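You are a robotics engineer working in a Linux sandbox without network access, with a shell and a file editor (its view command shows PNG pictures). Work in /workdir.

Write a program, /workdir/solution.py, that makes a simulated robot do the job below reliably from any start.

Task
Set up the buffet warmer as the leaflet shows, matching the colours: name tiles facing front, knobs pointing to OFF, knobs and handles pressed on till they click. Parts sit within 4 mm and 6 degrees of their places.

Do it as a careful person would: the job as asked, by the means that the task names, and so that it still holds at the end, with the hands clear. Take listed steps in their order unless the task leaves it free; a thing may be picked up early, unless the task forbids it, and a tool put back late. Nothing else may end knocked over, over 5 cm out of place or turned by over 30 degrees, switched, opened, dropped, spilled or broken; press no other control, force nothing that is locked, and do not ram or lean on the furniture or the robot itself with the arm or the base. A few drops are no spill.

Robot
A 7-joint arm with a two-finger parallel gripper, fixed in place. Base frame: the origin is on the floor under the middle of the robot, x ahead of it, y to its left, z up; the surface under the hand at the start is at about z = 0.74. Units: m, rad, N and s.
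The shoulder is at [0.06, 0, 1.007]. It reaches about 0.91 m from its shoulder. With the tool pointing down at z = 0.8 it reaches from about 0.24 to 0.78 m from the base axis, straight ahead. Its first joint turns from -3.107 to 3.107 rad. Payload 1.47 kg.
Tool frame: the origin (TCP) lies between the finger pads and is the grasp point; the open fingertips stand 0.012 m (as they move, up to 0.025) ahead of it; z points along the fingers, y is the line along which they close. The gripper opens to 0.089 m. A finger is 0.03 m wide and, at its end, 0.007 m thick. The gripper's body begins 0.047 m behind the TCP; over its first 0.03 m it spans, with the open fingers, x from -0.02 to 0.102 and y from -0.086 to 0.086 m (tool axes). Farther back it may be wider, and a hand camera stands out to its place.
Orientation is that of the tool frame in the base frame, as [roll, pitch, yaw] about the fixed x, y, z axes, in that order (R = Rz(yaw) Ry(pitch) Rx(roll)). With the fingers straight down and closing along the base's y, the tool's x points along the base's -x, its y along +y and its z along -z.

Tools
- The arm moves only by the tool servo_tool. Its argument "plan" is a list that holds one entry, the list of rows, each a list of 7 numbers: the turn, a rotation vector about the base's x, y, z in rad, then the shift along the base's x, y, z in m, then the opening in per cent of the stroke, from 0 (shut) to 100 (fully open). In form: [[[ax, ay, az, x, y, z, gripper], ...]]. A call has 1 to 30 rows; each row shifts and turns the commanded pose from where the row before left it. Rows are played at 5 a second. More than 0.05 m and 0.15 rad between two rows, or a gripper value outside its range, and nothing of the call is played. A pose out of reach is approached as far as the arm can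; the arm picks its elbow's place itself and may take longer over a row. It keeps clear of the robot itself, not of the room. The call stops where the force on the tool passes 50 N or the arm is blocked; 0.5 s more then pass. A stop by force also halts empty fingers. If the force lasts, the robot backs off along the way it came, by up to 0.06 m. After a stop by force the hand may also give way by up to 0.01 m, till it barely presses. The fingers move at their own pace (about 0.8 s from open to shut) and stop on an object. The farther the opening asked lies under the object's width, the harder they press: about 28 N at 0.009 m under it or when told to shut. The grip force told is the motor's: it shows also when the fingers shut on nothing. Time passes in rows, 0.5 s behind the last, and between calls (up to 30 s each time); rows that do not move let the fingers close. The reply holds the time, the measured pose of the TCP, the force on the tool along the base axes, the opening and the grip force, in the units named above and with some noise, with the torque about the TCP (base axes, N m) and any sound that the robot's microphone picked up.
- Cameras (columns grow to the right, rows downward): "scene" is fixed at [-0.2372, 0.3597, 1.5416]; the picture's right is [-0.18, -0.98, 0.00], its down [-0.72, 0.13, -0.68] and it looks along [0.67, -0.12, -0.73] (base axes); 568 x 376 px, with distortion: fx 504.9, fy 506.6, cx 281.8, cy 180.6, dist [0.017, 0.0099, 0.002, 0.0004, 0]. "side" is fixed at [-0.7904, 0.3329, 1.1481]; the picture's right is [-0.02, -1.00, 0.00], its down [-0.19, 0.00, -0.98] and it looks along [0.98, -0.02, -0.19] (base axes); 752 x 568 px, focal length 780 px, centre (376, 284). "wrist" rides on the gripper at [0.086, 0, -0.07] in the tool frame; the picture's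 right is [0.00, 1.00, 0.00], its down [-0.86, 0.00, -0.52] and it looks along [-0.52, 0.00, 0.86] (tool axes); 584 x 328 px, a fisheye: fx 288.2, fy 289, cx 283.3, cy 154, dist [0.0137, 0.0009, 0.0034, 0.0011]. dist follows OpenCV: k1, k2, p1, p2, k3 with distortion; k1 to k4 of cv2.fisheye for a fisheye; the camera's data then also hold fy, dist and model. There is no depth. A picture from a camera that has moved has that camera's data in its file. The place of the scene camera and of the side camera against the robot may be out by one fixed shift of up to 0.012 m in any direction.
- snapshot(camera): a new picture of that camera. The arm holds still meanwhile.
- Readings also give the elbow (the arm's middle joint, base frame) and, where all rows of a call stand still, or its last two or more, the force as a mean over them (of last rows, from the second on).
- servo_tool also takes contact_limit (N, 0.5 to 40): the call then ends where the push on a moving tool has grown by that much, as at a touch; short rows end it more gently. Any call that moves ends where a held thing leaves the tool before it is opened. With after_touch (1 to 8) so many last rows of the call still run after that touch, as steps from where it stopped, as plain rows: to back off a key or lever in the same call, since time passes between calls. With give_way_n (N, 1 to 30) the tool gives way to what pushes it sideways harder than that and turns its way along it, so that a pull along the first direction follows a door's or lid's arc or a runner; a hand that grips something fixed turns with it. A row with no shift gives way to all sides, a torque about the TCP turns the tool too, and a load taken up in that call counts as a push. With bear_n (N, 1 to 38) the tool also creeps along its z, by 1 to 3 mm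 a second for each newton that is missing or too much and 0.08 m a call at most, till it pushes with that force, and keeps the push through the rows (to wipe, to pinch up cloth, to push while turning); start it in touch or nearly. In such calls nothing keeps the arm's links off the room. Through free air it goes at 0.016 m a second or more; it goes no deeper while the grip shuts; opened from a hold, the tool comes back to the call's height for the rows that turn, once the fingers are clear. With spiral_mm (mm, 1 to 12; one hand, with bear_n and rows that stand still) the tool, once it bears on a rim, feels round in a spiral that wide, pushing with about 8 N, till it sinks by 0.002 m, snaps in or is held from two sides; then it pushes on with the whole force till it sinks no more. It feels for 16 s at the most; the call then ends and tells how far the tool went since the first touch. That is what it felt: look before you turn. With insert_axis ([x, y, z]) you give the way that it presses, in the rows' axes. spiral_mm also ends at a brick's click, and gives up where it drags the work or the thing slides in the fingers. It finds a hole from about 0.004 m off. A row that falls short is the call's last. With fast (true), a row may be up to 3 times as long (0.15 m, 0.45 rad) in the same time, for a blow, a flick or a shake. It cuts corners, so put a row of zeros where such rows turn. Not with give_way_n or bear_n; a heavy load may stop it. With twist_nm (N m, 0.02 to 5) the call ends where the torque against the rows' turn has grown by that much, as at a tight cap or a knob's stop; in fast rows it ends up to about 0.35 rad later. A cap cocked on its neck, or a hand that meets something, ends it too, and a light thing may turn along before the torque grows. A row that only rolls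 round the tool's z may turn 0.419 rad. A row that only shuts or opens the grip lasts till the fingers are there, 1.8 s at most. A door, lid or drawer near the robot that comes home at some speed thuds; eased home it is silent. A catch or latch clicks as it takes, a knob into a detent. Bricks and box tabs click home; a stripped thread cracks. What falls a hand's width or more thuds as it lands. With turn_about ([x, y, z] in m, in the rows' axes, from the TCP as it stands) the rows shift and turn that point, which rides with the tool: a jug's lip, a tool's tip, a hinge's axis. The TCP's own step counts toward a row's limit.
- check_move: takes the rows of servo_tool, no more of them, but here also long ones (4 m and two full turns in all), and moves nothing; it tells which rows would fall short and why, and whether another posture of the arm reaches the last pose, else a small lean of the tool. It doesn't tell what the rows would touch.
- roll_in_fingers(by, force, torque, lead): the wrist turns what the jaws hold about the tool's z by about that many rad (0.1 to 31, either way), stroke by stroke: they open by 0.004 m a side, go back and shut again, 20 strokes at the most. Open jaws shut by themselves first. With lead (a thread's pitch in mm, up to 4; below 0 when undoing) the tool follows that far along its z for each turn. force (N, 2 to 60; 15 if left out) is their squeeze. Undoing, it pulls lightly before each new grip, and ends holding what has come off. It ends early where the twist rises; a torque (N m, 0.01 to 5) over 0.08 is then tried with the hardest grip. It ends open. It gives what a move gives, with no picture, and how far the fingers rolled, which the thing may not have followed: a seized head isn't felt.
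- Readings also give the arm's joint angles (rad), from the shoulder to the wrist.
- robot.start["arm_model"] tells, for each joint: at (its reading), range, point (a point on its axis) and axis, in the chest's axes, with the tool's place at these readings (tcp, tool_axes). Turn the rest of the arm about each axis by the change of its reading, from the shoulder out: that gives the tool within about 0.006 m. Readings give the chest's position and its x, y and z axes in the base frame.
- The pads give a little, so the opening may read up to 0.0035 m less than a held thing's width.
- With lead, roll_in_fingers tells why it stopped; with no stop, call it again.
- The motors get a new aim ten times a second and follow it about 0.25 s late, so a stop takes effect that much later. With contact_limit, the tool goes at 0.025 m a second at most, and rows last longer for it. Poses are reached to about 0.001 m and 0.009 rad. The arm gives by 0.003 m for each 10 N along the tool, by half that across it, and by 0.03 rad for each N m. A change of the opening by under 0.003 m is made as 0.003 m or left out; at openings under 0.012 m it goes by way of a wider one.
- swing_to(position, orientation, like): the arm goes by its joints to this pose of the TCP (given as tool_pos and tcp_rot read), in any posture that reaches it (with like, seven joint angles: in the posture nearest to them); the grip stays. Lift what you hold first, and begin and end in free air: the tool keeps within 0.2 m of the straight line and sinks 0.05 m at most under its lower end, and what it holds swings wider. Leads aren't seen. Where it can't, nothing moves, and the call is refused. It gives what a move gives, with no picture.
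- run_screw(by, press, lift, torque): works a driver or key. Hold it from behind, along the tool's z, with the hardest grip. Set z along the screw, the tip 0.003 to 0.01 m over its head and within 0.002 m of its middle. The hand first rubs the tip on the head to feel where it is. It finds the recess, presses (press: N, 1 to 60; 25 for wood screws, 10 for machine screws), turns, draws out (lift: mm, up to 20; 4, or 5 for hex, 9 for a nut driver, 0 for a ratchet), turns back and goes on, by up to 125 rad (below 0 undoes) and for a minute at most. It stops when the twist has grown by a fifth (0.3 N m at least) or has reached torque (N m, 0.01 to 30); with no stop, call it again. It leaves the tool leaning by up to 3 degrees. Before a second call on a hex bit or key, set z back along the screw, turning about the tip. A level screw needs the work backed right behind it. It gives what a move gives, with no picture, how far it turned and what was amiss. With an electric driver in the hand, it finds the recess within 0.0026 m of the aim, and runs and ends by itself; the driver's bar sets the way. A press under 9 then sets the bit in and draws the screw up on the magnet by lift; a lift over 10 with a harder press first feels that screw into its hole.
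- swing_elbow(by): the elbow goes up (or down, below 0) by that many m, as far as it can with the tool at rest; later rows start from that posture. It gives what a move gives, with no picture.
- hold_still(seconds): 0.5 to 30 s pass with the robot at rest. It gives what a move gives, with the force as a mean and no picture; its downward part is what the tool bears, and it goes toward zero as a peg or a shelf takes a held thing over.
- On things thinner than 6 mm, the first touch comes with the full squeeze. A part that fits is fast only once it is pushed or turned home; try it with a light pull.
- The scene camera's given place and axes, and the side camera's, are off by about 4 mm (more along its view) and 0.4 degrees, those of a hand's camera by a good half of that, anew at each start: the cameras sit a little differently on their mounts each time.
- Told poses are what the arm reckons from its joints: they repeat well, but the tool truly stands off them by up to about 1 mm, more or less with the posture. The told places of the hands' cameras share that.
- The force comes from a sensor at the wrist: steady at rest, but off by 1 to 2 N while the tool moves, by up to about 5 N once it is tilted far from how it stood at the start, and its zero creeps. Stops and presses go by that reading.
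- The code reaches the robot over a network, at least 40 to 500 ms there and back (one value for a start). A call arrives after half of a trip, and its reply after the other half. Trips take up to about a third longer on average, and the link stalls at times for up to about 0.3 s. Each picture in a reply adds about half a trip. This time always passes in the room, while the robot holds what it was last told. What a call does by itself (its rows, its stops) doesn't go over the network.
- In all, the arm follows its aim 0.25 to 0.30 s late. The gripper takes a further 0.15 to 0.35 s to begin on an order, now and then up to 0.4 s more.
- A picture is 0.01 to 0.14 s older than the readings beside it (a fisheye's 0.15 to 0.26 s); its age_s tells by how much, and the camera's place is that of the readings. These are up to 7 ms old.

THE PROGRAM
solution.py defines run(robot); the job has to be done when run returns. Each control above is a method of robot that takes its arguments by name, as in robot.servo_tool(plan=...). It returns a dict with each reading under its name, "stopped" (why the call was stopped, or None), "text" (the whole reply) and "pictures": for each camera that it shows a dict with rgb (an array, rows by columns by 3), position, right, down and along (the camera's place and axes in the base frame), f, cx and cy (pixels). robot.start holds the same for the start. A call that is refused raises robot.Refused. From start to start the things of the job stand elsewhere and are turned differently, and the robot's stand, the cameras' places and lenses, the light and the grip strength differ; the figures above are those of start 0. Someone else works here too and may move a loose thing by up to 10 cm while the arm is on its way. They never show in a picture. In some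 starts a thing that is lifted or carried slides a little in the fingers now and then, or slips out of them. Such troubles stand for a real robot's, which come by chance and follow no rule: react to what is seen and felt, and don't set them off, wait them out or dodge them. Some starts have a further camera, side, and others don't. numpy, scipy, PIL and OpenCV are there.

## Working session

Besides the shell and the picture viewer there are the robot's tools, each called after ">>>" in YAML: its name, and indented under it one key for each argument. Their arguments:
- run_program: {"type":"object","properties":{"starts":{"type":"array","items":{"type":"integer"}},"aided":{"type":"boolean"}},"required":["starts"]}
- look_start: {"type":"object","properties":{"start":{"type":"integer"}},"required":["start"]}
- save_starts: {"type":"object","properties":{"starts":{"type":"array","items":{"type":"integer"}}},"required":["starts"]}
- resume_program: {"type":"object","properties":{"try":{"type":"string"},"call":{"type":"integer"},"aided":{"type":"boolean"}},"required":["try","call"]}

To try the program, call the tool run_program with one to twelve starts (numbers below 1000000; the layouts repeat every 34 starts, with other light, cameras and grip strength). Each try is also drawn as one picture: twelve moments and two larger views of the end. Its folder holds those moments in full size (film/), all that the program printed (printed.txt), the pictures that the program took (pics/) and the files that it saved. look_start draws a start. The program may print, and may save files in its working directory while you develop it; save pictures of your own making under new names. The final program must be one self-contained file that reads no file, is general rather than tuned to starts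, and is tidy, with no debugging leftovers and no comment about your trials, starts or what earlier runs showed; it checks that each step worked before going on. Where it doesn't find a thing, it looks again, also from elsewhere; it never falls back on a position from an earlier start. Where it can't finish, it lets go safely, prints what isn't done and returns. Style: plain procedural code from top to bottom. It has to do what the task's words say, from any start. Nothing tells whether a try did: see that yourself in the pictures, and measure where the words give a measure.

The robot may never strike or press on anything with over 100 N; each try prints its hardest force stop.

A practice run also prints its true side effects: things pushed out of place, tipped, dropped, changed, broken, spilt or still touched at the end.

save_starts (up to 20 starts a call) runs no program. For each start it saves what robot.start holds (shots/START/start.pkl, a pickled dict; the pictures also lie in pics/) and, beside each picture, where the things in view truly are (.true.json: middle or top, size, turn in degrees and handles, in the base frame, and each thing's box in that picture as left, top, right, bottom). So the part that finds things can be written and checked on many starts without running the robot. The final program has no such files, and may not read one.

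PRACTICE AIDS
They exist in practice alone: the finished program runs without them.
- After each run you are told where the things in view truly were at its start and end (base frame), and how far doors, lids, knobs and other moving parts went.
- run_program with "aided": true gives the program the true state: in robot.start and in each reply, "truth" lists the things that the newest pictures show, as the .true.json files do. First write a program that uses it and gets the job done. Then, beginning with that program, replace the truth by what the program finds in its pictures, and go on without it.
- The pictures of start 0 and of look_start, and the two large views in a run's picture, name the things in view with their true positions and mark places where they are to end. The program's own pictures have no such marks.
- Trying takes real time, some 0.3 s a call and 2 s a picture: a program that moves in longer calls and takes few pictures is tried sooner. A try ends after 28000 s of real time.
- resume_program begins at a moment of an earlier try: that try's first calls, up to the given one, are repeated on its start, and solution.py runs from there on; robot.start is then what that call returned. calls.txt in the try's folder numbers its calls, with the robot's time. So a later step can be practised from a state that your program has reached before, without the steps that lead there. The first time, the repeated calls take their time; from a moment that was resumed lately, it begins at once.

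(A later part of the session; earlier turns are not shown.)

```bash
cd /workdir && cat runs/012_start7/log.txt | grep -v "contact_limit': 6" | sed 's/, .insert_axis.: \[0, 0, -1\]//; s/asked \[0. 0. 0.\]//; s/stopped in row.*much/stop/' | cut -c1-230 | grep -v "fit.*r\[" | head -150
```

```text
table 0.89294255
leaflet 1.1336141
handle None cost 0.6 [-200.     2.3  129.4] r[122.  122.  -10.7] [0.1 0.5 0.  1.8 0.2 0.9 0.8] [ 0.8  0.7 -0.   1.3 -0.   1.3 -0. ]
    t96 play {}  went [0. 0. 0.] F [ 0.2  0.2 -0.1] gap 17.9 |  
    v13 fit handle 0.31 d [ 0.4 -0.  -1.9] t [0.  0.8 0. ] in hand
    v14 fit handle 0.38 d [-0.2 -0.  -1.1] t [ 0.  -0.5  0. ] in hand
    v15 fit handle 0.38 d [ 1.5  0.  -3.5] t [-0.   1.1 -0. ] in hand
    t113 play {'contact_limit': 4} asked [  0.7  -0.2 -36.3] went [  1.    0.1 -15.3] F [0.7 1.  0.6] gap 17.9 | stop  
   above seat [0.3 0.3 1. ]
    t114 play {'bear_n': 8}  went [ 0.5  0.5 -0.1] F [-0.3  0.   8.2] gap 17.9 |  
    t116 play {'bear_n': 12}  went [-0.1  0.2 -0.1] F [-1.7 -1.5 12.9] gap 17.9 |  
    t118 play {'bear_n': 16}  went [-0.3 -0.4 -1.1] F [-2.6 -2.8 15.1] gap 17.9 |  heard: snap
   above seat 16 [ 0.4  0.6 -0.3]
    t120 play {'bear_n': 2}  went [ 0.  -0.1  0. ] F [3.  3.1 0.7] gap 17.9 |  
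['stopped', 'text', 'time_s', 'tool_pos', 'tcp_rot', 'force', 'moment', 'finger_gap', 'grip_force', 'joint angles', 'elbow', "joints allow a turn about the tool's z of", 'chest position', 'chest axes', 'truth', 'pictures']
handle None cost 0.4 [200.   -2.3 129.4] r[-122.  -122.   -10.7] [ 0.4  0.3 -0.1  2.3 -0.3  0.5  1.4] [ 0.1  0.9  0.   0.9  0.1  1.1 -0.7]
    t138 play {}  went [ 0.  -0.1  0. ] F [ 0.2  0.2 -0.4] gap 17.9 |  
    v19 fit handle 0.55 d [ 0.1 -0.  -0.3] t [-0. -2. -0.] in hand
    v20 fit handle 0.43 d [-1.5 -0.  -0. ] t [-0.  1. -0.] in hand
    v21 fit handle 0.38 d [ 0.  0. -1.] t [ 0.  -0.2 -0. ] in hand
    t154 play {'contact_limit': 4} asked [ -0.5  -0.2 -36. ] went [ -0.6   0.3 -15.1] F [0.  0.2 0.1] gap 17.9 | stop  
   above seat [-0.1  0.5  0.9]
    t156 play {'bear_n': 8}  went [ 0.2  0.  -0.1] F [-3.3 -0.2  7.8] gap 17.9 |  
    t158 play {'bear_n': 12}  went [ 0.1 -0.1 -0.1] F [-5.3  0.1 12.3] gap 17.9 |  
    t160 play {'bear_n': 16}  went [ 0.1  0.  -0.2] F [-7.1 -0.3 15.4] gap 17.9 |  
    t162 play {'bear_n': 20}  went [-0.6  0.1 -1. ] F [-10.2  -0.7  19.2] gap 17.9 |  heard: snap
   above seat 20 [-0.3  0.5 -0.5]
    t163 play {'bear_n': 2}  went [0. 0. 0.] F [-2.2  1.3  1.7] gap 17.9 |  
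knob None cost 2.3 [-97.4 -97.4  64.5] r[-162.2  -67.2  -14.2] [ 0.4  0.2  0.1  2.4  0.3  0.4 -1. ] [ 0.6  0.3 -0.   2.2 -0.2  0.5  0.7]
    t183 play {}  went [ 0.   0.1 -0.1] F [0.2 0.4 0. ] gap 30.0 |  
    v25 fit knob 0.27 d [-0.8 -0.  -0. ] t [-0.  -0.7  0. ] in hand
      TRUE in hand-est [-1.5  0.5  1.2] yaw -1.1 tilt 0
    v26 fit knob 0.50 d [-0.9 -0.  -0.4] t [-0.  -0.9  0. ] in hand
      TRUE in hand-est [-1.6  0.1  1.2] yaw -1.1 tilt 0
    v27 fit knob 0.36 d [ 0.9 -0.  -0.6] t [ 0.   0.9 -0. ] in hand
      TRUE in hand-est [-1.4  0.3  0.7] yaw -1.1 tilt 1
    t196 play {'contact_limit': 4} asked [  0.    0.  -39.1] went [  0.9   0.5 -17.5] F [0.1 0.6 0.5] gap 30.0 | stop  
   above seat [0.9 0.5 1.6]
    t198 play {'bear_n': 8}  went [ 0.3  0.2 -0.2] F [-2.8 -0.2  8.4] gap 30.0 |  
    t200 play {'bear_n': 12}  went [-0.1  0.1 -0.1] F [-3.1 -1.2 11.7] gap 30.0 |  
    t202 play {'bear_n': 16}  went [ 0.   0.1 -0.1] F [-4.9 -2.4 15.5] gap 30.0 |  
    t204 play {'bear_n': 20}  went [-0.4  0.  -1.3] F [-6.9 -3.8 19.2] gap 30.0 |  heard: snap
   above seat 20 [ 0.7  0.9 -0.1]
    t205 play {'bear_n': 2}  went [-0.1 -0.1  0. ] F [0.1 2.9 1.7] gap 30.0 |  
      TRUE placed-est [-0.6 -0.4 -1.1] yaw -0.9 tilt 0
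knob None cost 2.3 [ 27.6 -97.4  64.5] r[-162.2  -67.2  -14.2] [ 0.8  0.2 -0.1  2.4 -0.3  0.6  1.9] [ 0.4  0.4 -0.   2.  -0.1  0.5  0.4]
    t224 play {}  went [0.  0.8 0.2] F [ 0.4  0.4 -0.2] gap 30.0 |  
    v31 fit knob 0.25 d [ 0.1 -0.   0.3] t [-0.  -0.2  0. ] in hand
      TRUE in hand-est [0.1 0.1 1.3] yaw -1.5 tilt 0
    v32 fit knob 0.58 d [ 1.5 -0.  -0.8] t [-0.   0.5  0. ] in hand
      TRUE in hand-est [-0.1  0.3  0.6] yaw -1.5 tilt 0
    v33 fit knob 0.21 d [1.  0.  0.6] t [ 0.   0.8 -0. ] in hand
      TRUE in hand-est [0.1 0.1 0.8] yaw -1.2 tilt 0
    t238 play {'contact_limit': 4} asked [ -0.2  -0.8 -38.1] went [-0.4 -0.2 -9.4] F [-0.1  0.5 -0.4] gap 30.0 | stop a 
   above seat [-0.2  0.6  8.7]
    t256 play {'bear_n': 12, 'spiral_mm': 4}  went [-0.9  1.3 -7.9] F [-5.8 -7.1 11. ] gap 30.0 |  the tool went since the first touch: [-0.0007, 0.0012, -0.0004]
    t258 play {'bear_n': 8}  went [0.1 0.  0. ] F [-4.3 -6.4  7.7] gap 30.0 |  
    t260 play {'bear_n': 12}  went [ 0.1  0.  -0.1] F [-6.1 -7.  10.9] gap 30.0 |  
    t262 play {'bear_n': 16}  went [ 0.  -0.1 -0.1] F [-8.6 -8.1 16.1] gap 30.0 |  
    t264 play {'bear_n': 20}  went [ 0.2 -0.2 -2.1] F [-9.7 -8.5 18.9] gap 30.0 |  heard: snap
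   above seat 20 [-0.7  1.6 -1.5]
    t265 play {'bear_n': 2}  went [ 0.  -0.1  0. ] F [-0.5 -5.2  0.6] gap 30.0 |  
      TRUE placed-est [-0.6 -0.4 -0.7] yaw -2.8 tilt 0
knob None cost 2.0 [ 163.4 -103.4   65.5] r[ -58.  -140.   -15.5] [ 0.6  0.2  0.1  2.5  1.3  0.4 -2.2] [-0.1  0.7  0.1  1.5  0.5  1.  -1.9]
    t287 play {}  went [ 0.7 -0.1  0.6] F [0.  0.6 0.9] gap 29.3 |  
    v37 fit knob 0.42 d [ 0.  -0.   0.2] t [-0.   0.6  0. ] in hand
      TRUE in hand-est [0.  0.3 1.7] yaw 0.1 tilt 1
    v38 fit knob 0.51 d [-0.   0.   0.5] t [ 0.   0.3 -0. ] in hand
      TRUE in hand-est [-0.3 -0.   1. ] yaw -0.0 tilt 1
    v39 fit knob 0.45 d [0.7 0.  0.5] t [-0.   0.8  0. ] in hand
      TRUE in hand-est [-0.9  0.2  0.7] yaw 0.2 tilt 1
    t302 play {'contact_limit': 4} asked [ -0.3  -0.6 -37.9] went [ 0.2 -0.3 -7.4] F [-0.4  0.3  0.1] gap 28.9 | stop a 
   above seat [ 0.5  0.3 10.5]
    t305 play {'bear_n': 12, 'spiral_mm': 4}  went [-1.  -0.9 -8.9] F [0.1 0.5 1.2] gap 28.9 | stopped in row 5: it sank and bears again, or is held from t the tool went since the first touch: [-0.0007, -0.0006, -0.0082]
    t307 play {'bear_n': 8}  went [ 0.2  0.  -0.2] F [-3.4 -0.1  7.4] gap 28.9 |  
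    t308 play {'bear_n': 12}  went [ 0.1  0.  -0.2] F [-6.1 -0.4 12. ] gap 29.3 |  
    t310 play {'bear_n': 16}  went [ 0.  -0.1 -0.1] F [-7.9 -0.6 15.4] gap 29.3 |  
    t312 play {'bear_n': 20}  went [-0.5 -0.2 -0.9] F [-11.4  -1.4  19.5] gap 29.3 |  heard: snap
   above seat 20 [-0.7 -0.9  0.2]
    t314 play {'bear_n': 2}  went [-0.1  0.2  0.1] F [-3.2  0.4  2. ] gap 29.3 |  
      TRUE placed-est [ 0.4 -0.8  0.1] yaw 1.1 tilt 0
crock yellow cost 0.0 [-81.1 -11.8 106.6] r[142.8 109.6  -0. ] [ 0.9  0.4  0.   1.9 -0.   0.8 -0.1] [ 0.6  0.6 -0.   1.6 -0.   1.   0. ]
    t337 play {}  went [-0.5  0.4  0.2] F [-1.7  1.7  2.6] gap 7.4 |  
    v43 fit crock 0.37 d [-3.1  0.8  4.2] t [-0.6 -1.3 -0. ] in hand
      TRUE in hand-est [0.1 3.8 1.8] yaw 77.0 tilt 1
    v44 fit crock 0.39 d [-2.5  2.9  5.2] t [-2.4 -0.9 -0. ] in hand
      TRUE in hand-est [0.1 4.7 3.8] yaw 76.2 tilt 3
    v45 fit crock 0.34 d [-2.7  3.   5.3] t [-2.4 -1.   0. ] in hand
      TRUE in hand-est [-0.2  4.6  3.2] yaw 76.3 tilt 4
    t353 play {'contact_limit': 4} asked [ -0.4   0.5 -58.5] went [  0.5   0.8 -11. ] F [-1.   1.1  0.5] gap 7.4 | stop a 
   above seat [ 1.   0.2 45.1]
      TRUE placed-est [ -2.4   0.3 -46.7] yaw 72.3 tilt 0
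crock red cost 0.1 [-32.2  32.2 106.6] r[166.3  68.9  -0. ] [ 1.   0.8  0.   1.2 -0.   1.1 -0.3] [ 0.5  0.8 -0.   1.3  0.   1.1  0.5]
    t373 play {}  went [ 0.9 -0.3  1. ] F [ 2.1 -0.7  2.4] gap 7.4 |  
    v49 fit crock 0.67 d [-1.5 -1.7  2.7] t [ 1.4 -0.7 -0. ] in hand
      TRUE in hand-est [-0.  -3.7  1.8] yaw -147.4 tilt 1
    v50 fit crock 0.69 d [-1.4 -3.7  3.9] t [ 3.  -0.9  0. ] in hand
      TRUE in hand-est [-0.2 -3.7  3.7] yaw -147.5 tilt 4
    v51 fit crock 0.62 d [-1.4 -4.4  4.4] t [ 3.6 -1.1  0. ] in hand
      TRUE in hand-est [ 0.5 -4.6  4. ] yaw -147.8 tilt 4
    t392 play {'contact_limit': 4} asked [  0.   -0.4 -59.9] went [  0.3  -0.8 -11.4] F [ 0.  -0.1 -2.4] gap 7.4 | stop a 
   above seat [ 0.3 -0.2 44.5]
      TRUE placed-est [ -0.7  -6.4 -22.2] yaw -140.8 tilt 28
crock green cost 0.1 [147.7 -39.4 106.6] r[173.9  46.6  -0. ] [ 1.   0.   0.   2.5 -0.   0.6 -0.1] [ 0.2  0.8 -0.   1.2  0.   1.1  0.5]
    t413 play {}  went [0.5 0.6 0.6] F [-0.9  0.1  2.6] gap 8.2 |  
    v55 fit crock 0.62 d [-3.6  0.4  3.9] t [-0.3 -1.9 -0. ] in hand
      TRUE in hand-est [-1.   2.9  2.6] yaw -73.0 tilt 1
    v56 fit crock 0.66 d [-3.5  3.3  5.8] t [-2.8 -1.8  0. ] in hand
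      TRUE in hand-est [-0.5  4.5  4.1] yaw -73.0 tilt 4
    v57 fit crock 0.52 d [-3.   3.6  5.2] t [-3.  -1.8 -0. ] in hand
      TRUE in hand-est [0.9 5.7 4.8] yaw -72.8 tilt 4
    t436 play {'contact_limit': 4} asked [  0.1  -0.2 -58.5] went [  0.3  -0.2 -52.2] F [ 0.4  0.6 -2. ] gap 7.4 | stop  
   above seat [0.1 0.  3.8]
      TRUE placed-est [-0.9 -0.6 -1.4] yaw -73.6 tilt 0
FAILED no grip reaches both it and its place
FAILED no grip reaches both it and its place
lid None cost 0.2 [120.1  -8.5 146.1] r[-139.3  -80.4  -37.3] [-0.2  1.1 -0.   1.1 -0.   0.5  0.1] [ 0.3  0.5 -0.   1.8 -0.   0.3  0. ]
    t460 play {}  went [0.3 0.  1.2] F [ 0.1  0.5 -0.2] gap 29.3 |  
    v61 fit lid 0.75 d [0.1 0.  0.8] t [ 0.   0.3 -0. ] in hand
      TRUE in hand-est [-1.4  0.2  0.5] yaw 168.1 tilt 0
    v62 fit lid 0.81 d [0.1 0.  0.6] t [-0.   0.2  0. ] in hand
      TRUE in hand-est [-0.9 -0.5  1.5] yaw 168.1 tilt 0
    v63 fit lid 0.47 d [0.4 0.  0.7] t [ 0.   0.5 -0. ] in hand
      TRUE in hand-est [-0.4  0.1  0.8] yaw 168.2 tilt 0
    t477 play {'contact_limit': 4} asked [ -0.2  -0.2 -40. ] went [ -0.1  -0.2 -14.4] F [ 0.3 -0.1  0.3] gap 29.3 | stop  
   above seat [0.1 0.  5.6]
      TRUE placed-est [ 0.  -0.4 -0.8] yaw 168.2 tilt 0
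FAILED no grip reaches both it and its place
tile red cost 3.1 [-27.  -97.3  79.3] r[-122.  -122.   -10.7] [ 0.7 -0.2 -0.   2.9  0.1  0.3 -0.3] [ 0.4  0.3  0.   2.1  0.1  0.5 -0.5]
    t495 play {}  went [ 0.2 -0.1 -0.2] F [0.3 0.1 0.1] gap 44.1 |  
    v67 fit tile 0.84 d [ 1.7 -0.   0.8] t [ 0.  1. -0.] in hand
      TRUE in hand-est [-0.1  0.5  2. ] yaw 0.3 tilt 0
    v68 fit tile 0.81 d [ 1.2  0.  -0. ] t [ 0.  -0.5 -0. ] in hand
      TRUE in hand-est [-0.2  0.1  2.2] yaw 0.3 tilt 0
    v69 fit tile 0.78 d [ 1.4 -0.   0. ] t [ 0.  -0.7 -0. ] in hand
      TRUE in hand-est [0.  0.2 1.6] yaw 0.1 tilt 0
    t510 play {'contact_limit': 4} asked [  0.3   0.1 -40.6] went [ -0.3  -0.2 -10.3] F [-0.1  0.  -0.4] gap 44.1 | stop a 
   above seat [-0.6 -0.3 10.3]
      TRUE placed-est [ 1.  -3.8 -8.8] yaw 0.9 tilt 0
tile green cost 1.4 [ 95.3 -95.   84.5] r[179.3  -0.   15.7] [ 0.5 -0.1  0.   2.7 -0.3  0.5  1.5] [ 0.3  0.5 -0.1  1.8 -0.2  0.8  1.2]
    t527 play {}  went [-0.2  0.   0. ] F [ 0.2  0.3 -0.1] gap 5.9 |  
    v73 fit tile 0.70 d [ 2.1  0.  -0.3] t [-0.   1.2 -0. ] in hand
      TRUE in hand-est [-0.8  0.2  2. ] yaw -0.3 tilt 0
    v74 fit tile 0.67 d [-0.2 -0.   0.3] t [ 0.  -0.8 -0. ] in hand
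      TRUE in hand-est [-1.  -0.4  1.8] yaw -0.2 tilt 0
    v75 fit tile 0.90 d [ 0.1 -0.   0.3] t [ 0.  -1.2 -0. ] in hand
      TRUE in hand-est [-1.2  0.4  2. ] yaw 0.4 tilt 0
    t540 play {'contact_limit': 4} asked [  0.2   0.3 -39.2] went [  0.5   0.1 -18.4] F [0.3 0.1 0.3] gap 5.9 | stop  
   above seat [ 0.3 -0.2  0.8]
      TRUE placed-est [-0.1  0.2 -1.6] yaw -0.3 tilt 0
```

```bash
cd /workdir; cat mk; wc -l src/*.py dev/*.py
```

```text
#!/bin/sh
# mk [dev run file]
cd /workdir
if [ -n "$1" ]; then cat src/*.py dev/hooks.py $1 > solution.py; else cat src/*.py > solution.py; fi
cd /tmp && python -c "import sys; sys.path.insert(0,'/workdir'); import solution"
  128 src/a_head.py
  265 src/b_arm.py
  112 src/c_cam.py
  181 src/d_fit.py
  107 src/e_search.py
   86 src/f_survey.py
   75 src/g_plan.py
   94 src/h_work.py
   52 dev/cam.py
   14 dev/collect.py
   41 dev/data.py
   55 dev/fit.py
   12 dev/grid.py
   57 dev/hooks.py
   16 dev/mont.py
   16 dev/run_first.py
   12 dev/run_survey.py
   57 dev/shape.py
   25 dev/show.py
   21 dev/t1.py
   18 dev/t10.py
   26 dev/t11.py
   31 dev/t12.py
   14 dev/t13.py
   24 dev/t14.py
   11 dev/t15.py
   27 dev/t16.py
   16 dev/t2.py
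   10 dev/t3.py
   21 dev/t4.py
   37 dev/t5.py
   10 dev/t6.py
   19 dev/t7.py
   15 dev/t8.py
   38 dev/t9.py
    7 dev/truth.py
   65 dev/x_base.py
 1815 total
```

```bash
cd /workdir; cat src/a_head.py src/b_arm.py
```

```text
"""Set up the buffet warmer as its leaflet shows.

The hand camera finds the warmer and the parts. Each part is then looked at again, picked up, measured in
the fingers, set into its place and checked: handles, knobs, crocks, lids, name tiles, spoons.
Poses are 4 x 4 matrices in the base frame; lengths are in metres.
"""
from types import SimpleNamespace

import cv2
import numpy as np
from scipy.optimize import least_squares
from scipy.spatial.transform import Rotation

UP = np.array([0.0, 0.0, 1.0])
TABLE_HEIGHT = 0.74
STROKE = 0.089

S = SimpleNamespace()  # all that the program knows of the robot and the table


class Failed(Exception):
    """A step did not work; the message says why."""


# ---------------------------------------------------------------- shapes

# Solids are (form, centre, half sizes) in mm, in the frame of their thing: origin under its middle, x to the
# right, y to the back, z up, as it stands on the finished warmer.
WELLS = (-125, 0, 125)
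SHAPES = {
    "warmer": [("box", (0, 0, 38), (215, 62, 38)), ("box", (0, -94, 16), (215, 32.5, 16))]
              + [("box", (x - 27, -95, 39), (27, 8, 7)) for x in WELLS]
              + [("box", (x, 72, 56), (11, 10, 20)) for x in WELLS]
              + [("disc", (x + 30, -95, 38), (3, 3, 6)) for x in WELLS]
              + [("disc", (x, y, 81), (4, 4, 5)) for x in (-200, 200) for y in (-36, 36)],
    "handle": [("box", (0, 0, 40.5), (46, 8.5, 5.5))] + [("disc", (x, 0, 17.5), (9.5, 9.5, 17.5)) for x in (-36, 36)],
    "knob": [("disc", (0, 0, 10), (15, 15, 10))],
    "crock": [("disc", (0, 0, 38), (48, 48, 38))],
    "lid": [("disc", (0, 0, 13), (49.5, 49.5, 2)), ("disc", (0, 0, 39), (14.5, 14.5, 8)),
            ("disc", (0, 0, 23), (9, 9, 8)), ("disc", (0, 0, 8), (41, 41, 8))],
    "tile": [("box", (0, 0, 22), (22, 3, 22))],
    "spoon": [("box", (0, 0, 42), (6, 3, 42)), ("bowl", (0, 0, 104), (17, 3.5, 24))],
    "tile rack": [("box", (0, 0, -6), (38, 23, 6)), ("box", (0, 0, 7), (27, 8, 7))],
    "spoon rack": [("box", (0, 0, -6), (31, 23, 6)), ("box", (0, 0, 15), (11, 8, 15))],
    "leaflet": [("box", (0, 65, 151), (212, 65, 152))],
    "table": [("box", (0, 0, -500), (2000, 2000, 500)), ("box", (0, 740, 0), (2000, 500, 2000))],  # with the wall
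    "unseen": [("box", (0, 0, 70), (2000, 2000, 70))],
}

# What a camera sees of each thing: (paint, heights at which it is searched for, radius of its edges, solids).
# The paint "own" is the thing's colour.
COLOURS = ("yellow", "red", "green")
PAINTS = (*COLOURS, "light", "dark", "wood")
LOOKS = {
    "warmer": [("dark", (75,), 0, [("disc", (x, 0, 75.2), (49.2, 49.2, 0)) for x in WELLS]),
               ("light", (75,), 0, [("box", (0, 0, 75.2), (215, 62, 0))])],
    "handle": [("dark", (44,), 1.8, [("box", (0, 0, 40.3), (45.6, 8.5, 5.7))]
                + [("disc", (x, 0, z), (r, r, h)) for x in (-36, 36) for z, r, h in ((7, 9.6, 7), (24, 8.7, 15))])],
    "knob": [("light", (19,), 2, [("disc", (0, 0, 10.1), (14.9, 14.9, 10.1))])],
    "crock": [("own", (76,), 0, [("disc", (0, 0, 76), (48, 48, 0))]),
              ("light", (76,), 0, [("disc", (0, 0, 76), (43.3, 43.3, 0))])],
    "lid": [("light", (13,), 0, [("disc", (0, 0, 13.2), (48.7, 48.7, 1.4))]),
            ("dark", (45,), 1, [("disc", (0, 0, 39), (14.5, 14.5, 8.3))])],
    "tile": [("own", (24, 39), 0.5, SHAPES["tile"])],
    "spoon": [("own", (60, 104), 0, [("box", (0, 0, 42), (5.5, 2.6, 42)), ("bowl", (0, -2.3, 104.2), (17, 2.7, 23.8))])],
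    "leaflet": [("light", (6,), 0, [("box", (0, 0, 151), (212, 0.5, 152))])],
    "table": [("wood", (0,), 0, [("box", (0, 0, 0), (619, 235, 0))])],
}


# ---------------------------------------------------------------- poses

def unit(v):
    return v / (np.linalg.norm(v, axis=-1, keepdims=True) + 1e-12)


def pose(position=(0, 0, 0), turn=(0, 0, 0)):
    """The pose at a position, turned by a rotation vector."""
    T = np.eye(4)
    T[:3, :3] = cv2.Rodrigues(np.array(turn, float))[0]
    T[:3, 3] = position
    return T


def spin(angle):
    return pose(turn=(0, 0, angle))


def frame(position, z, x):
    """The pose whose z axis is z and whose x axis is as near to x as it can be."""
    z = unit(np.array(z, float))
    x = unit(x - z * np.dot(x, z))
    T = pose(position)
    T[:3, :3] = np.column_stack([x, np.cross(z, x), z])
    return T


def shifted(T, step):
    return pose(step) @ T


def carry(T, points):
    return points @ T[:3, :3].T + T[:3, 3]


def difference(A, B):
    """The shift and the turn (base axes) that lead from pose A to pose B."""
    return B[:3, 3] - A[:3, 3], Rotation.from_matrix(B[:3, :3] @ A[:3, :3].T).as_rotvec()


def between(A, B, share):
    step, turn = difference(A, B)
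    T = pose(turn=turn * share) @ A
    T[:3, 3] = A[:3, 3] + step * share
    return T


def heading(v):
    return np.arctan2(v[1], v[0])


def new_thing(kind, where, colour=None):
    return SimpleNamespace(kind=kind, pose=where, colour=colour, place=None, racked=False)


def shapes_of(thing):
    return SHAPES[thing.kind] + (SHAPES[thing.kind + " rack"] if thing.racked else [])


# ---------------------------------------------------------------- kinematics

def load_arm(start):
    model, chest = start["arm_model"], np.array(start["chest position"])
    axes = np.array(model["tool_axes"])
    S.arm = SimpleNamespace(at=np.array(model["at"]), axes=unit(np.array(model["axis"])),
                            points=np.array(model["point"]) + chest,
                            tool=frame(model["tcp"] + chest, axes[2], axes[0]),
                            low=np.array(model["range"])[:, 0] + 0.08, high=np.array(model["range"])[:, 1] - 0.08)
    S.arm.low[3] = 0.62  # the arm is at full stretch a little below this elbow angle
    S.shoulder = S.arm.points[0]


def forward(q):
    """Tool poses, joint points and joint axes for rows of joint angles."""
    T, points, axes = np.tile(np.eye(4), (len(q), 1, 1)), [], []
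    for angle, point, axis in zip((q - S.arm.at).T, S.arm.points, S.arm.axes):
        points.append(T[:, :3, :3] @ point + T[:, :3, 3])
        axes.append(T[:, :3, :3] @ axis)
        joint = np.tile(np.eye(4), (len(q), 1, 1))
        joint[:, :3, :3] = Rotation.from_rotvec(np.outer(angle, axis)).as_matrix()
        joint[:, :3, 3] = point - joint[:, :3, :3] @ point
        T = T @ joint
    return T @ S.arm.tool, np.stack(points, 1), np.stack(axes, 1)


def inverse(goals, q, relax=0):
    """Joint angles for the goal poses, found from q on, and whether they reach them.

    For the first `relax` rounds the posture also drifts to one with the elbow up and the wrist unrolled.
    """
    q = np.array(q, float)
    for k in range(relax + 14):
        T, points, axes = forward(q)
        turn = Rotation.from_matrix(goals[:, :3, :3] @ T[:, :3, :3].transpose(0, 2, 1)).as_rotvec()
        error = np.hstack([goals[:, :3, 3] - T[:, :3, 3], 0.3 * turn])
        J = np.concatenate([np.cross(axes, T[:, None, :3, 3] - points), 0.3 * axes], 2)
        drift = -q * [0, 0, 0.3, 0, 0.1, 0, 0] * (k < relax)
        drift[:, 6] -= np.sign(q[:, 6]) * np.maximum(abs(q[:, 6]) - 2.4, 0) * (k < relax)
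        missing = error - np.einsum("nij,ni->nj", J, drift)
        damped = J.transpose(0, 2, 1) @ J + (1e-3 if k < relax / 2 else 2e-5) * np.eye(6)
        step = drift + (J @ np.linalg.solve(damped, missing[..., None]))[..., 0]
        q += step / np.maximum(abs(step).max(1, keepdims=True) / 0.35, 1)
        q = np.clip(q, S.arm.low, S.arm.high)
    return q, np.linalg.norm(error, axis=1) < 0.0005


def strain(q):
    """How awkward postures are: elbow aside or stretched or folded, wrist rolled, joints near their ends."""
    near_end = np.maximum(0.35 - np.minimum(q - S.arm.low, S.arm.high - q), 0).sum(-1)
    return (0.5 * q[..., 2] ** 2 + 0.4 * q[..., 4] ** 2 + 0.08 * q[..., 6] ** 2 + 4 * near_end
            + 3 * np.maximum(0.25 - q[..., 5], 0) + 4 * np.maximum(-0.7 - q[..., 1], 0) + 4 * np.maximum(q[..., 3] - 2.7, 0))


def postures(goals):
    """The easiest posture for each goal pose, and its strain (infinite where the pose is out of reach)."""
    goals = np.array(goals)
    offset = goals[:, :3, 3] - 0.2 * goals[:, :3, 2] - S.shoulder
    bearing = np.arctan2(offset[:, 1], offset[:, 0])
    roll = (bearing - np.arctan2(goals[:, 1, 1], goals[:, 0, 1]) + np.pi / 2) % (2 * np.pi) - np.pi
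    seeds = []
    for bend, aside in ((1.0, 0), (-0.7, 0), (1.0, -0.6), (1.0, 0.6)):
        seed = np.tile([0, 0.2, aside, 1.9, 0, bend, 0], (len(goals), 1))
        seed[:, 0], seed[:, 6] = bearing - aside, roll if aside == 0 else np.where(abs(roll) > 2.4, 4 * aside, roll)
        seeds.append(seed)
    q, reached = inverse(np.tile(goals, (len(seeds), 1, 1)), np.vstack(seeds), relax=30)
    cost = np.where(reached, strain(q), np.inf).reshape(len(seeds), -1)
    best, each = cost.argmin(0), np.arange(len(goals))
    return q.reshape(len(seeds), -1, 7)[best, each], cost[best, each]


def follow(q, goal):
    """The postures along the straight way from posture q to a goal pose, or None if the arm cannot follow it."""
    start = forward(q[None])[0][0]
    step, turn = difference(start, goal)
    count = int(max(np.linalg.norm(step) / 0.025, np.linalg.norm(turn) / 0.2)) + 1
    way = [q]
    for k in range(1, count + 1):
        after, reached = inverse(between(start, goal, k / count)[None], way[-1][None])
        if not reached[0] or abs(after[0] - way[-1]).max() > 0.6:
            return None
        way.append(after[0])
    return np.array(way)


# ---------------------------------------------------------------- clearance

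def box_points(centre, half, spacing):
    """Points all over the faces of a box."""
    axes = [np.linspace(-h, h, int(np.ceil(2 * h / spacing)) + 1) for h in half]
    grid = np.stack(np.meshgrid(*axes), -1).reshape(-1, 3)
    return grid[(abs(grid) >= np.array(half) - 1e-9).any(1)] + centre


def fingertip(gap):
    """How far the fingertips stand ahead of the TCP at an opening."""
    return np.sqrt(0.055 ** 2 - (gap / 2 - 0.009) ** 2) - 0.030


def finger_boxes(gap):
    """(centre, half sizes) of the pads, finger backs, finger joints and knuckles in the tool frame."""
    tip, boxes = fingertip(gap), []
    span = np.interp(gap, (0, 0.027, 0.049, STROKE), (0.052, 0.064, 0.072, 0.086))
    back = np.interp(gap, (0, 0.027, 0.049, STROKE), (0.042, 0.048, 0.056, 0.072))
    for side in (-1, 1):
        joint = np.array([0, side * (gap / 2 + 0.011), tip - 0.05])
        knuckle = np.array([0, side * (span - 0.008), -back])
        boxes += [((0, side * (gap / 2 + 0.0035), tip - 0.02), (0.0155, 0.0035, 0.02)),
                  ((0, side * (gap / 2 + 0.0105), tip - 0.023), (0.009, 0.0035, 0.017)),
                  (joint, (0.0155, 0.009, 0.01)), ((joint + knuckle) / 2, (0.009, 0.011, 0.009)),
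                  (knuckle, (0.009, 0.008, 0.008))]
    return boxes


def hand_points(gap):
    """Points over the hand in the tool frame, and the room that each should have around it."""
    body = [((0.007, 0, -0.064), (0.027, 0.052, 0.018)), ((0, 0, -0.13), (0.036, 0.052, 0.048)),
            ((-0.043, 0, -0.099), (0.013, 0.026, 0.019)), ((0.091, 0, -0.083), (0.017, 0.014, 0.017))]
    fingers = np.vstack([box_points(centre, half, 0.011) for centre, half in finger_boxes(gap)])
    body = np.vstack([box_points(centre, half, 0.015) for centre, half in body])
    return np.vstack([fingers, body]), np.r_[np.zeros(len(fingers)), np.full(len(body), 0.002)]


def part_points(kind):
    """Points over a part, in its own frame."""
    clouds = []
    for form, centre, half in SHAPES[kind]:
        points = box_points((0, 0, 0), half, 12)
        if form == "disc":
            points[:, :2] /= np.maximum(np.hypot(points[:, :1], points[:, 1:2]) / half[0], 1)
        clouds.append((points + centre) / 1000)
    return np.vstack(clouds)


def solids(bodies):
    """Arrays that describe the solids of some bodies, each given as (pose, shapes)."""
    rows = [(where @ pose(np.array(centre) / 1000), np.array(half) / 1000, form == "disc", form == "bowl")
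            for where, shapes in bodies for form, centre, half in shapes]
    poses, halves, discs, bowls = (np.array(column) for column in zip(*rows))
    return SimpleNamespace(poses=poses, halves=halves, discs=discs, bowls=bowls)


def obstacles(*but):
    things = [thing for thing in S.things if not any(thing is other for other in (S.held, *but))]
    room = solids([(thing.pose, shapes_of(thing)) for thing in things])
    room.exact = np.array([thing.kind in ("table", "warmer") for thing in things for _ in shapes_of(thing)])
    return room


def distances(points, room, among=slice(None)):
    """Signed distances from points (columns) to solids (rows)."""
    poses, halves, discs = room.poses[among], room.halves[among], room.discs[among]
    local = (points[None] - poses[:, None, :3, 3]) @ poses[:, :3, :3]
    out = abs(local) - halves[:, None]
    out[discs, :, 0] = np.hypot(local[discs, :, 0], local[discs, :, 1]) - halves[discs, :1]
    out[discs, :, 1] = -1
    return np.linalg.norm(np.maximum(out, 0), axis=2) + np.minimum(out.max(2), 0)


def clearance(way, room, hand, trust=1):
    """The least room that hand and forearm have in the postures of a way, up to 0.05.

    The room to the table and the warmer, whose places are well known, counts `trust` times.
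    """
    least = 0.05
    for T, joints in zip(*forward(np.atleast_2d(way))[:2]):
        wrist, elbow = joints[4], joints[3]
        arm = [*carry(T, np.array([(0, 0, -0.2), (0, 0, -0.25)])), *(wrist + k * (elbow - wrist) / 4 for k in range(4))]
        for points, pad in ((carry(T, hand[0]), hand[1]), (np.array(arm), [0.045, 0.045, 0.06, 0.065, 0.07, 0.07])):
            middle = (points.max(0) + points.min(0)) / 2
            near = distances(middle[None], room)[:, 0] < np.linalg.norm(points - middle, axis=1).max() + 0.08
            if near.any():
                gaps = (distances(points, room, near) - pad).min(1)
                least = min(least, (gaps * np.where(room.exact[near], trust, 1)).min())
    return least


def hand_and_load():
    points, pad = hand_points(S.gap)
    if S.held is None:
        return points, pad
    load = carry(S.in_hand, part_points(S.held.kind))
    return np.vstack([points, load]), np.r_[pad, np.zeros(len(load))]


# ---------------------------------------------------------------- moving

def note(reply):
    """Keep the readings of a reply."""
    S.tool = pose(reply["tool_pos"], Rotation.from_euler("xyz", reply["tcp_rot"]).as_rotvec())
    S.joints, S.gap, S.force = np.array(reply["joint angles"]), reply["finger_gap"], np.array(reply["force"])
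    return reply


def play(rows, **options):
    """Play rows of (turn, shift) with the opening last asked for."""
    rows = [[float(value) for value in (*row, S.opening)] for row in rows]
    return note(S.robot.servo_tool(plan=[rows], **options))


def glide(goal, pace=0.03, rest=0, **options):
    """Move the tool straight to a pose, at most `pace` metres a row. Returns the last reply."""
    step, turn = difference(S.tool, goal)
    count = int(max(np.linalg.norm(step) / pace, np.linalg.norm(turn) / 0.12)) + 1
    rows = [np.r_[turn, step] / count] * count + [np.zeros(6)] * rest
    for first in range(0, len(rows), 30):
        reply = play(rows[first:first + 30], **options)
        if reply["stopped"]:
            break
    return reply


def set_gap(gap):
    S.opening = 100 * min(gap / STROKE, 1)
    return play([np.zeros(6)] * 2)


def swing(goal, q):
    """Go to a pose by the joints. Returns False if the robot refuses."""
    try:
        arrived(note(S.robot.swing_to(position=goal[:3, 3].tolist(), like=q.tolist(),
                                      orientation=Rotation.from_matrix(goal[:3, :3]).as_euler("xyz").tolist())))
    except S.robot.Refused:
        return False
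    return True


def lifted(T, q, level):
    """The pose above T at a level, drawn in toward the shoulder if need be, and the way there from posture q."""
    rise = max(level - T[2, 3], 0)
    inward = unit((S.shoulder - T[:3, 3]) * [1, 1, 0])
    for slant in (0, 0.3, 0.7):
        high = shifted(T, rise * (UP + slant * inward))
        way = follow(q, high)
        if way is not None:
            return high, way
    return None, None


def travel(goal, q):
    """Go to a pose and posture by a way that is clear of everything: straight, or else up, across and down."""
    room, hand = obstacles(), hand_and_load()
    at_ends = min(clearance(S.joints, room, hand), clearance(q, room, hand), 0.02)
    way = follow(S.joints, goal)
    if way is not None and abs(way[-1] - q).max() < 0.35 and clearance(way, room, hand) > at_ends - 0.003:
        return arrived(glide(goal, rest=1))
    for level in S.table + np.array([0.16, 0.20, 0.24, 0.28, 0.33, 0.38]):
        (start, up), (end, down) = lifted(S.tool, S.joints, level), lifted(goal, q, level)
        if up is None or down is None or min(clearance(w, room, hand) for w in (up, down)) < min(at_ends - 0.002, 0.008):
            continue
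        across = np.linspace(up[-1], down[-1], int(abs(up[-1] - down[-1]).max() / 0.08) + 2)
        if clearance(across, room, hand) < 0.03:
            continue
        if start[2, 3] > S.tool[2, 3] + 0.003:
            arrived(glide(start))
        if swing(end, down[-1]) or all(swing(T, via) for via, T in zip(across[3::3], forward(across[3::3])[0])) and swing(end, down[-1]):
            return arrived(glide(goal, rest=1))
    raise Failed("there is no clear way for the arm")


def arrived(reply):
    if reply["stopped"]:
        raise Failed("the arm was stopped on its way: " + reply["stopped"])
```

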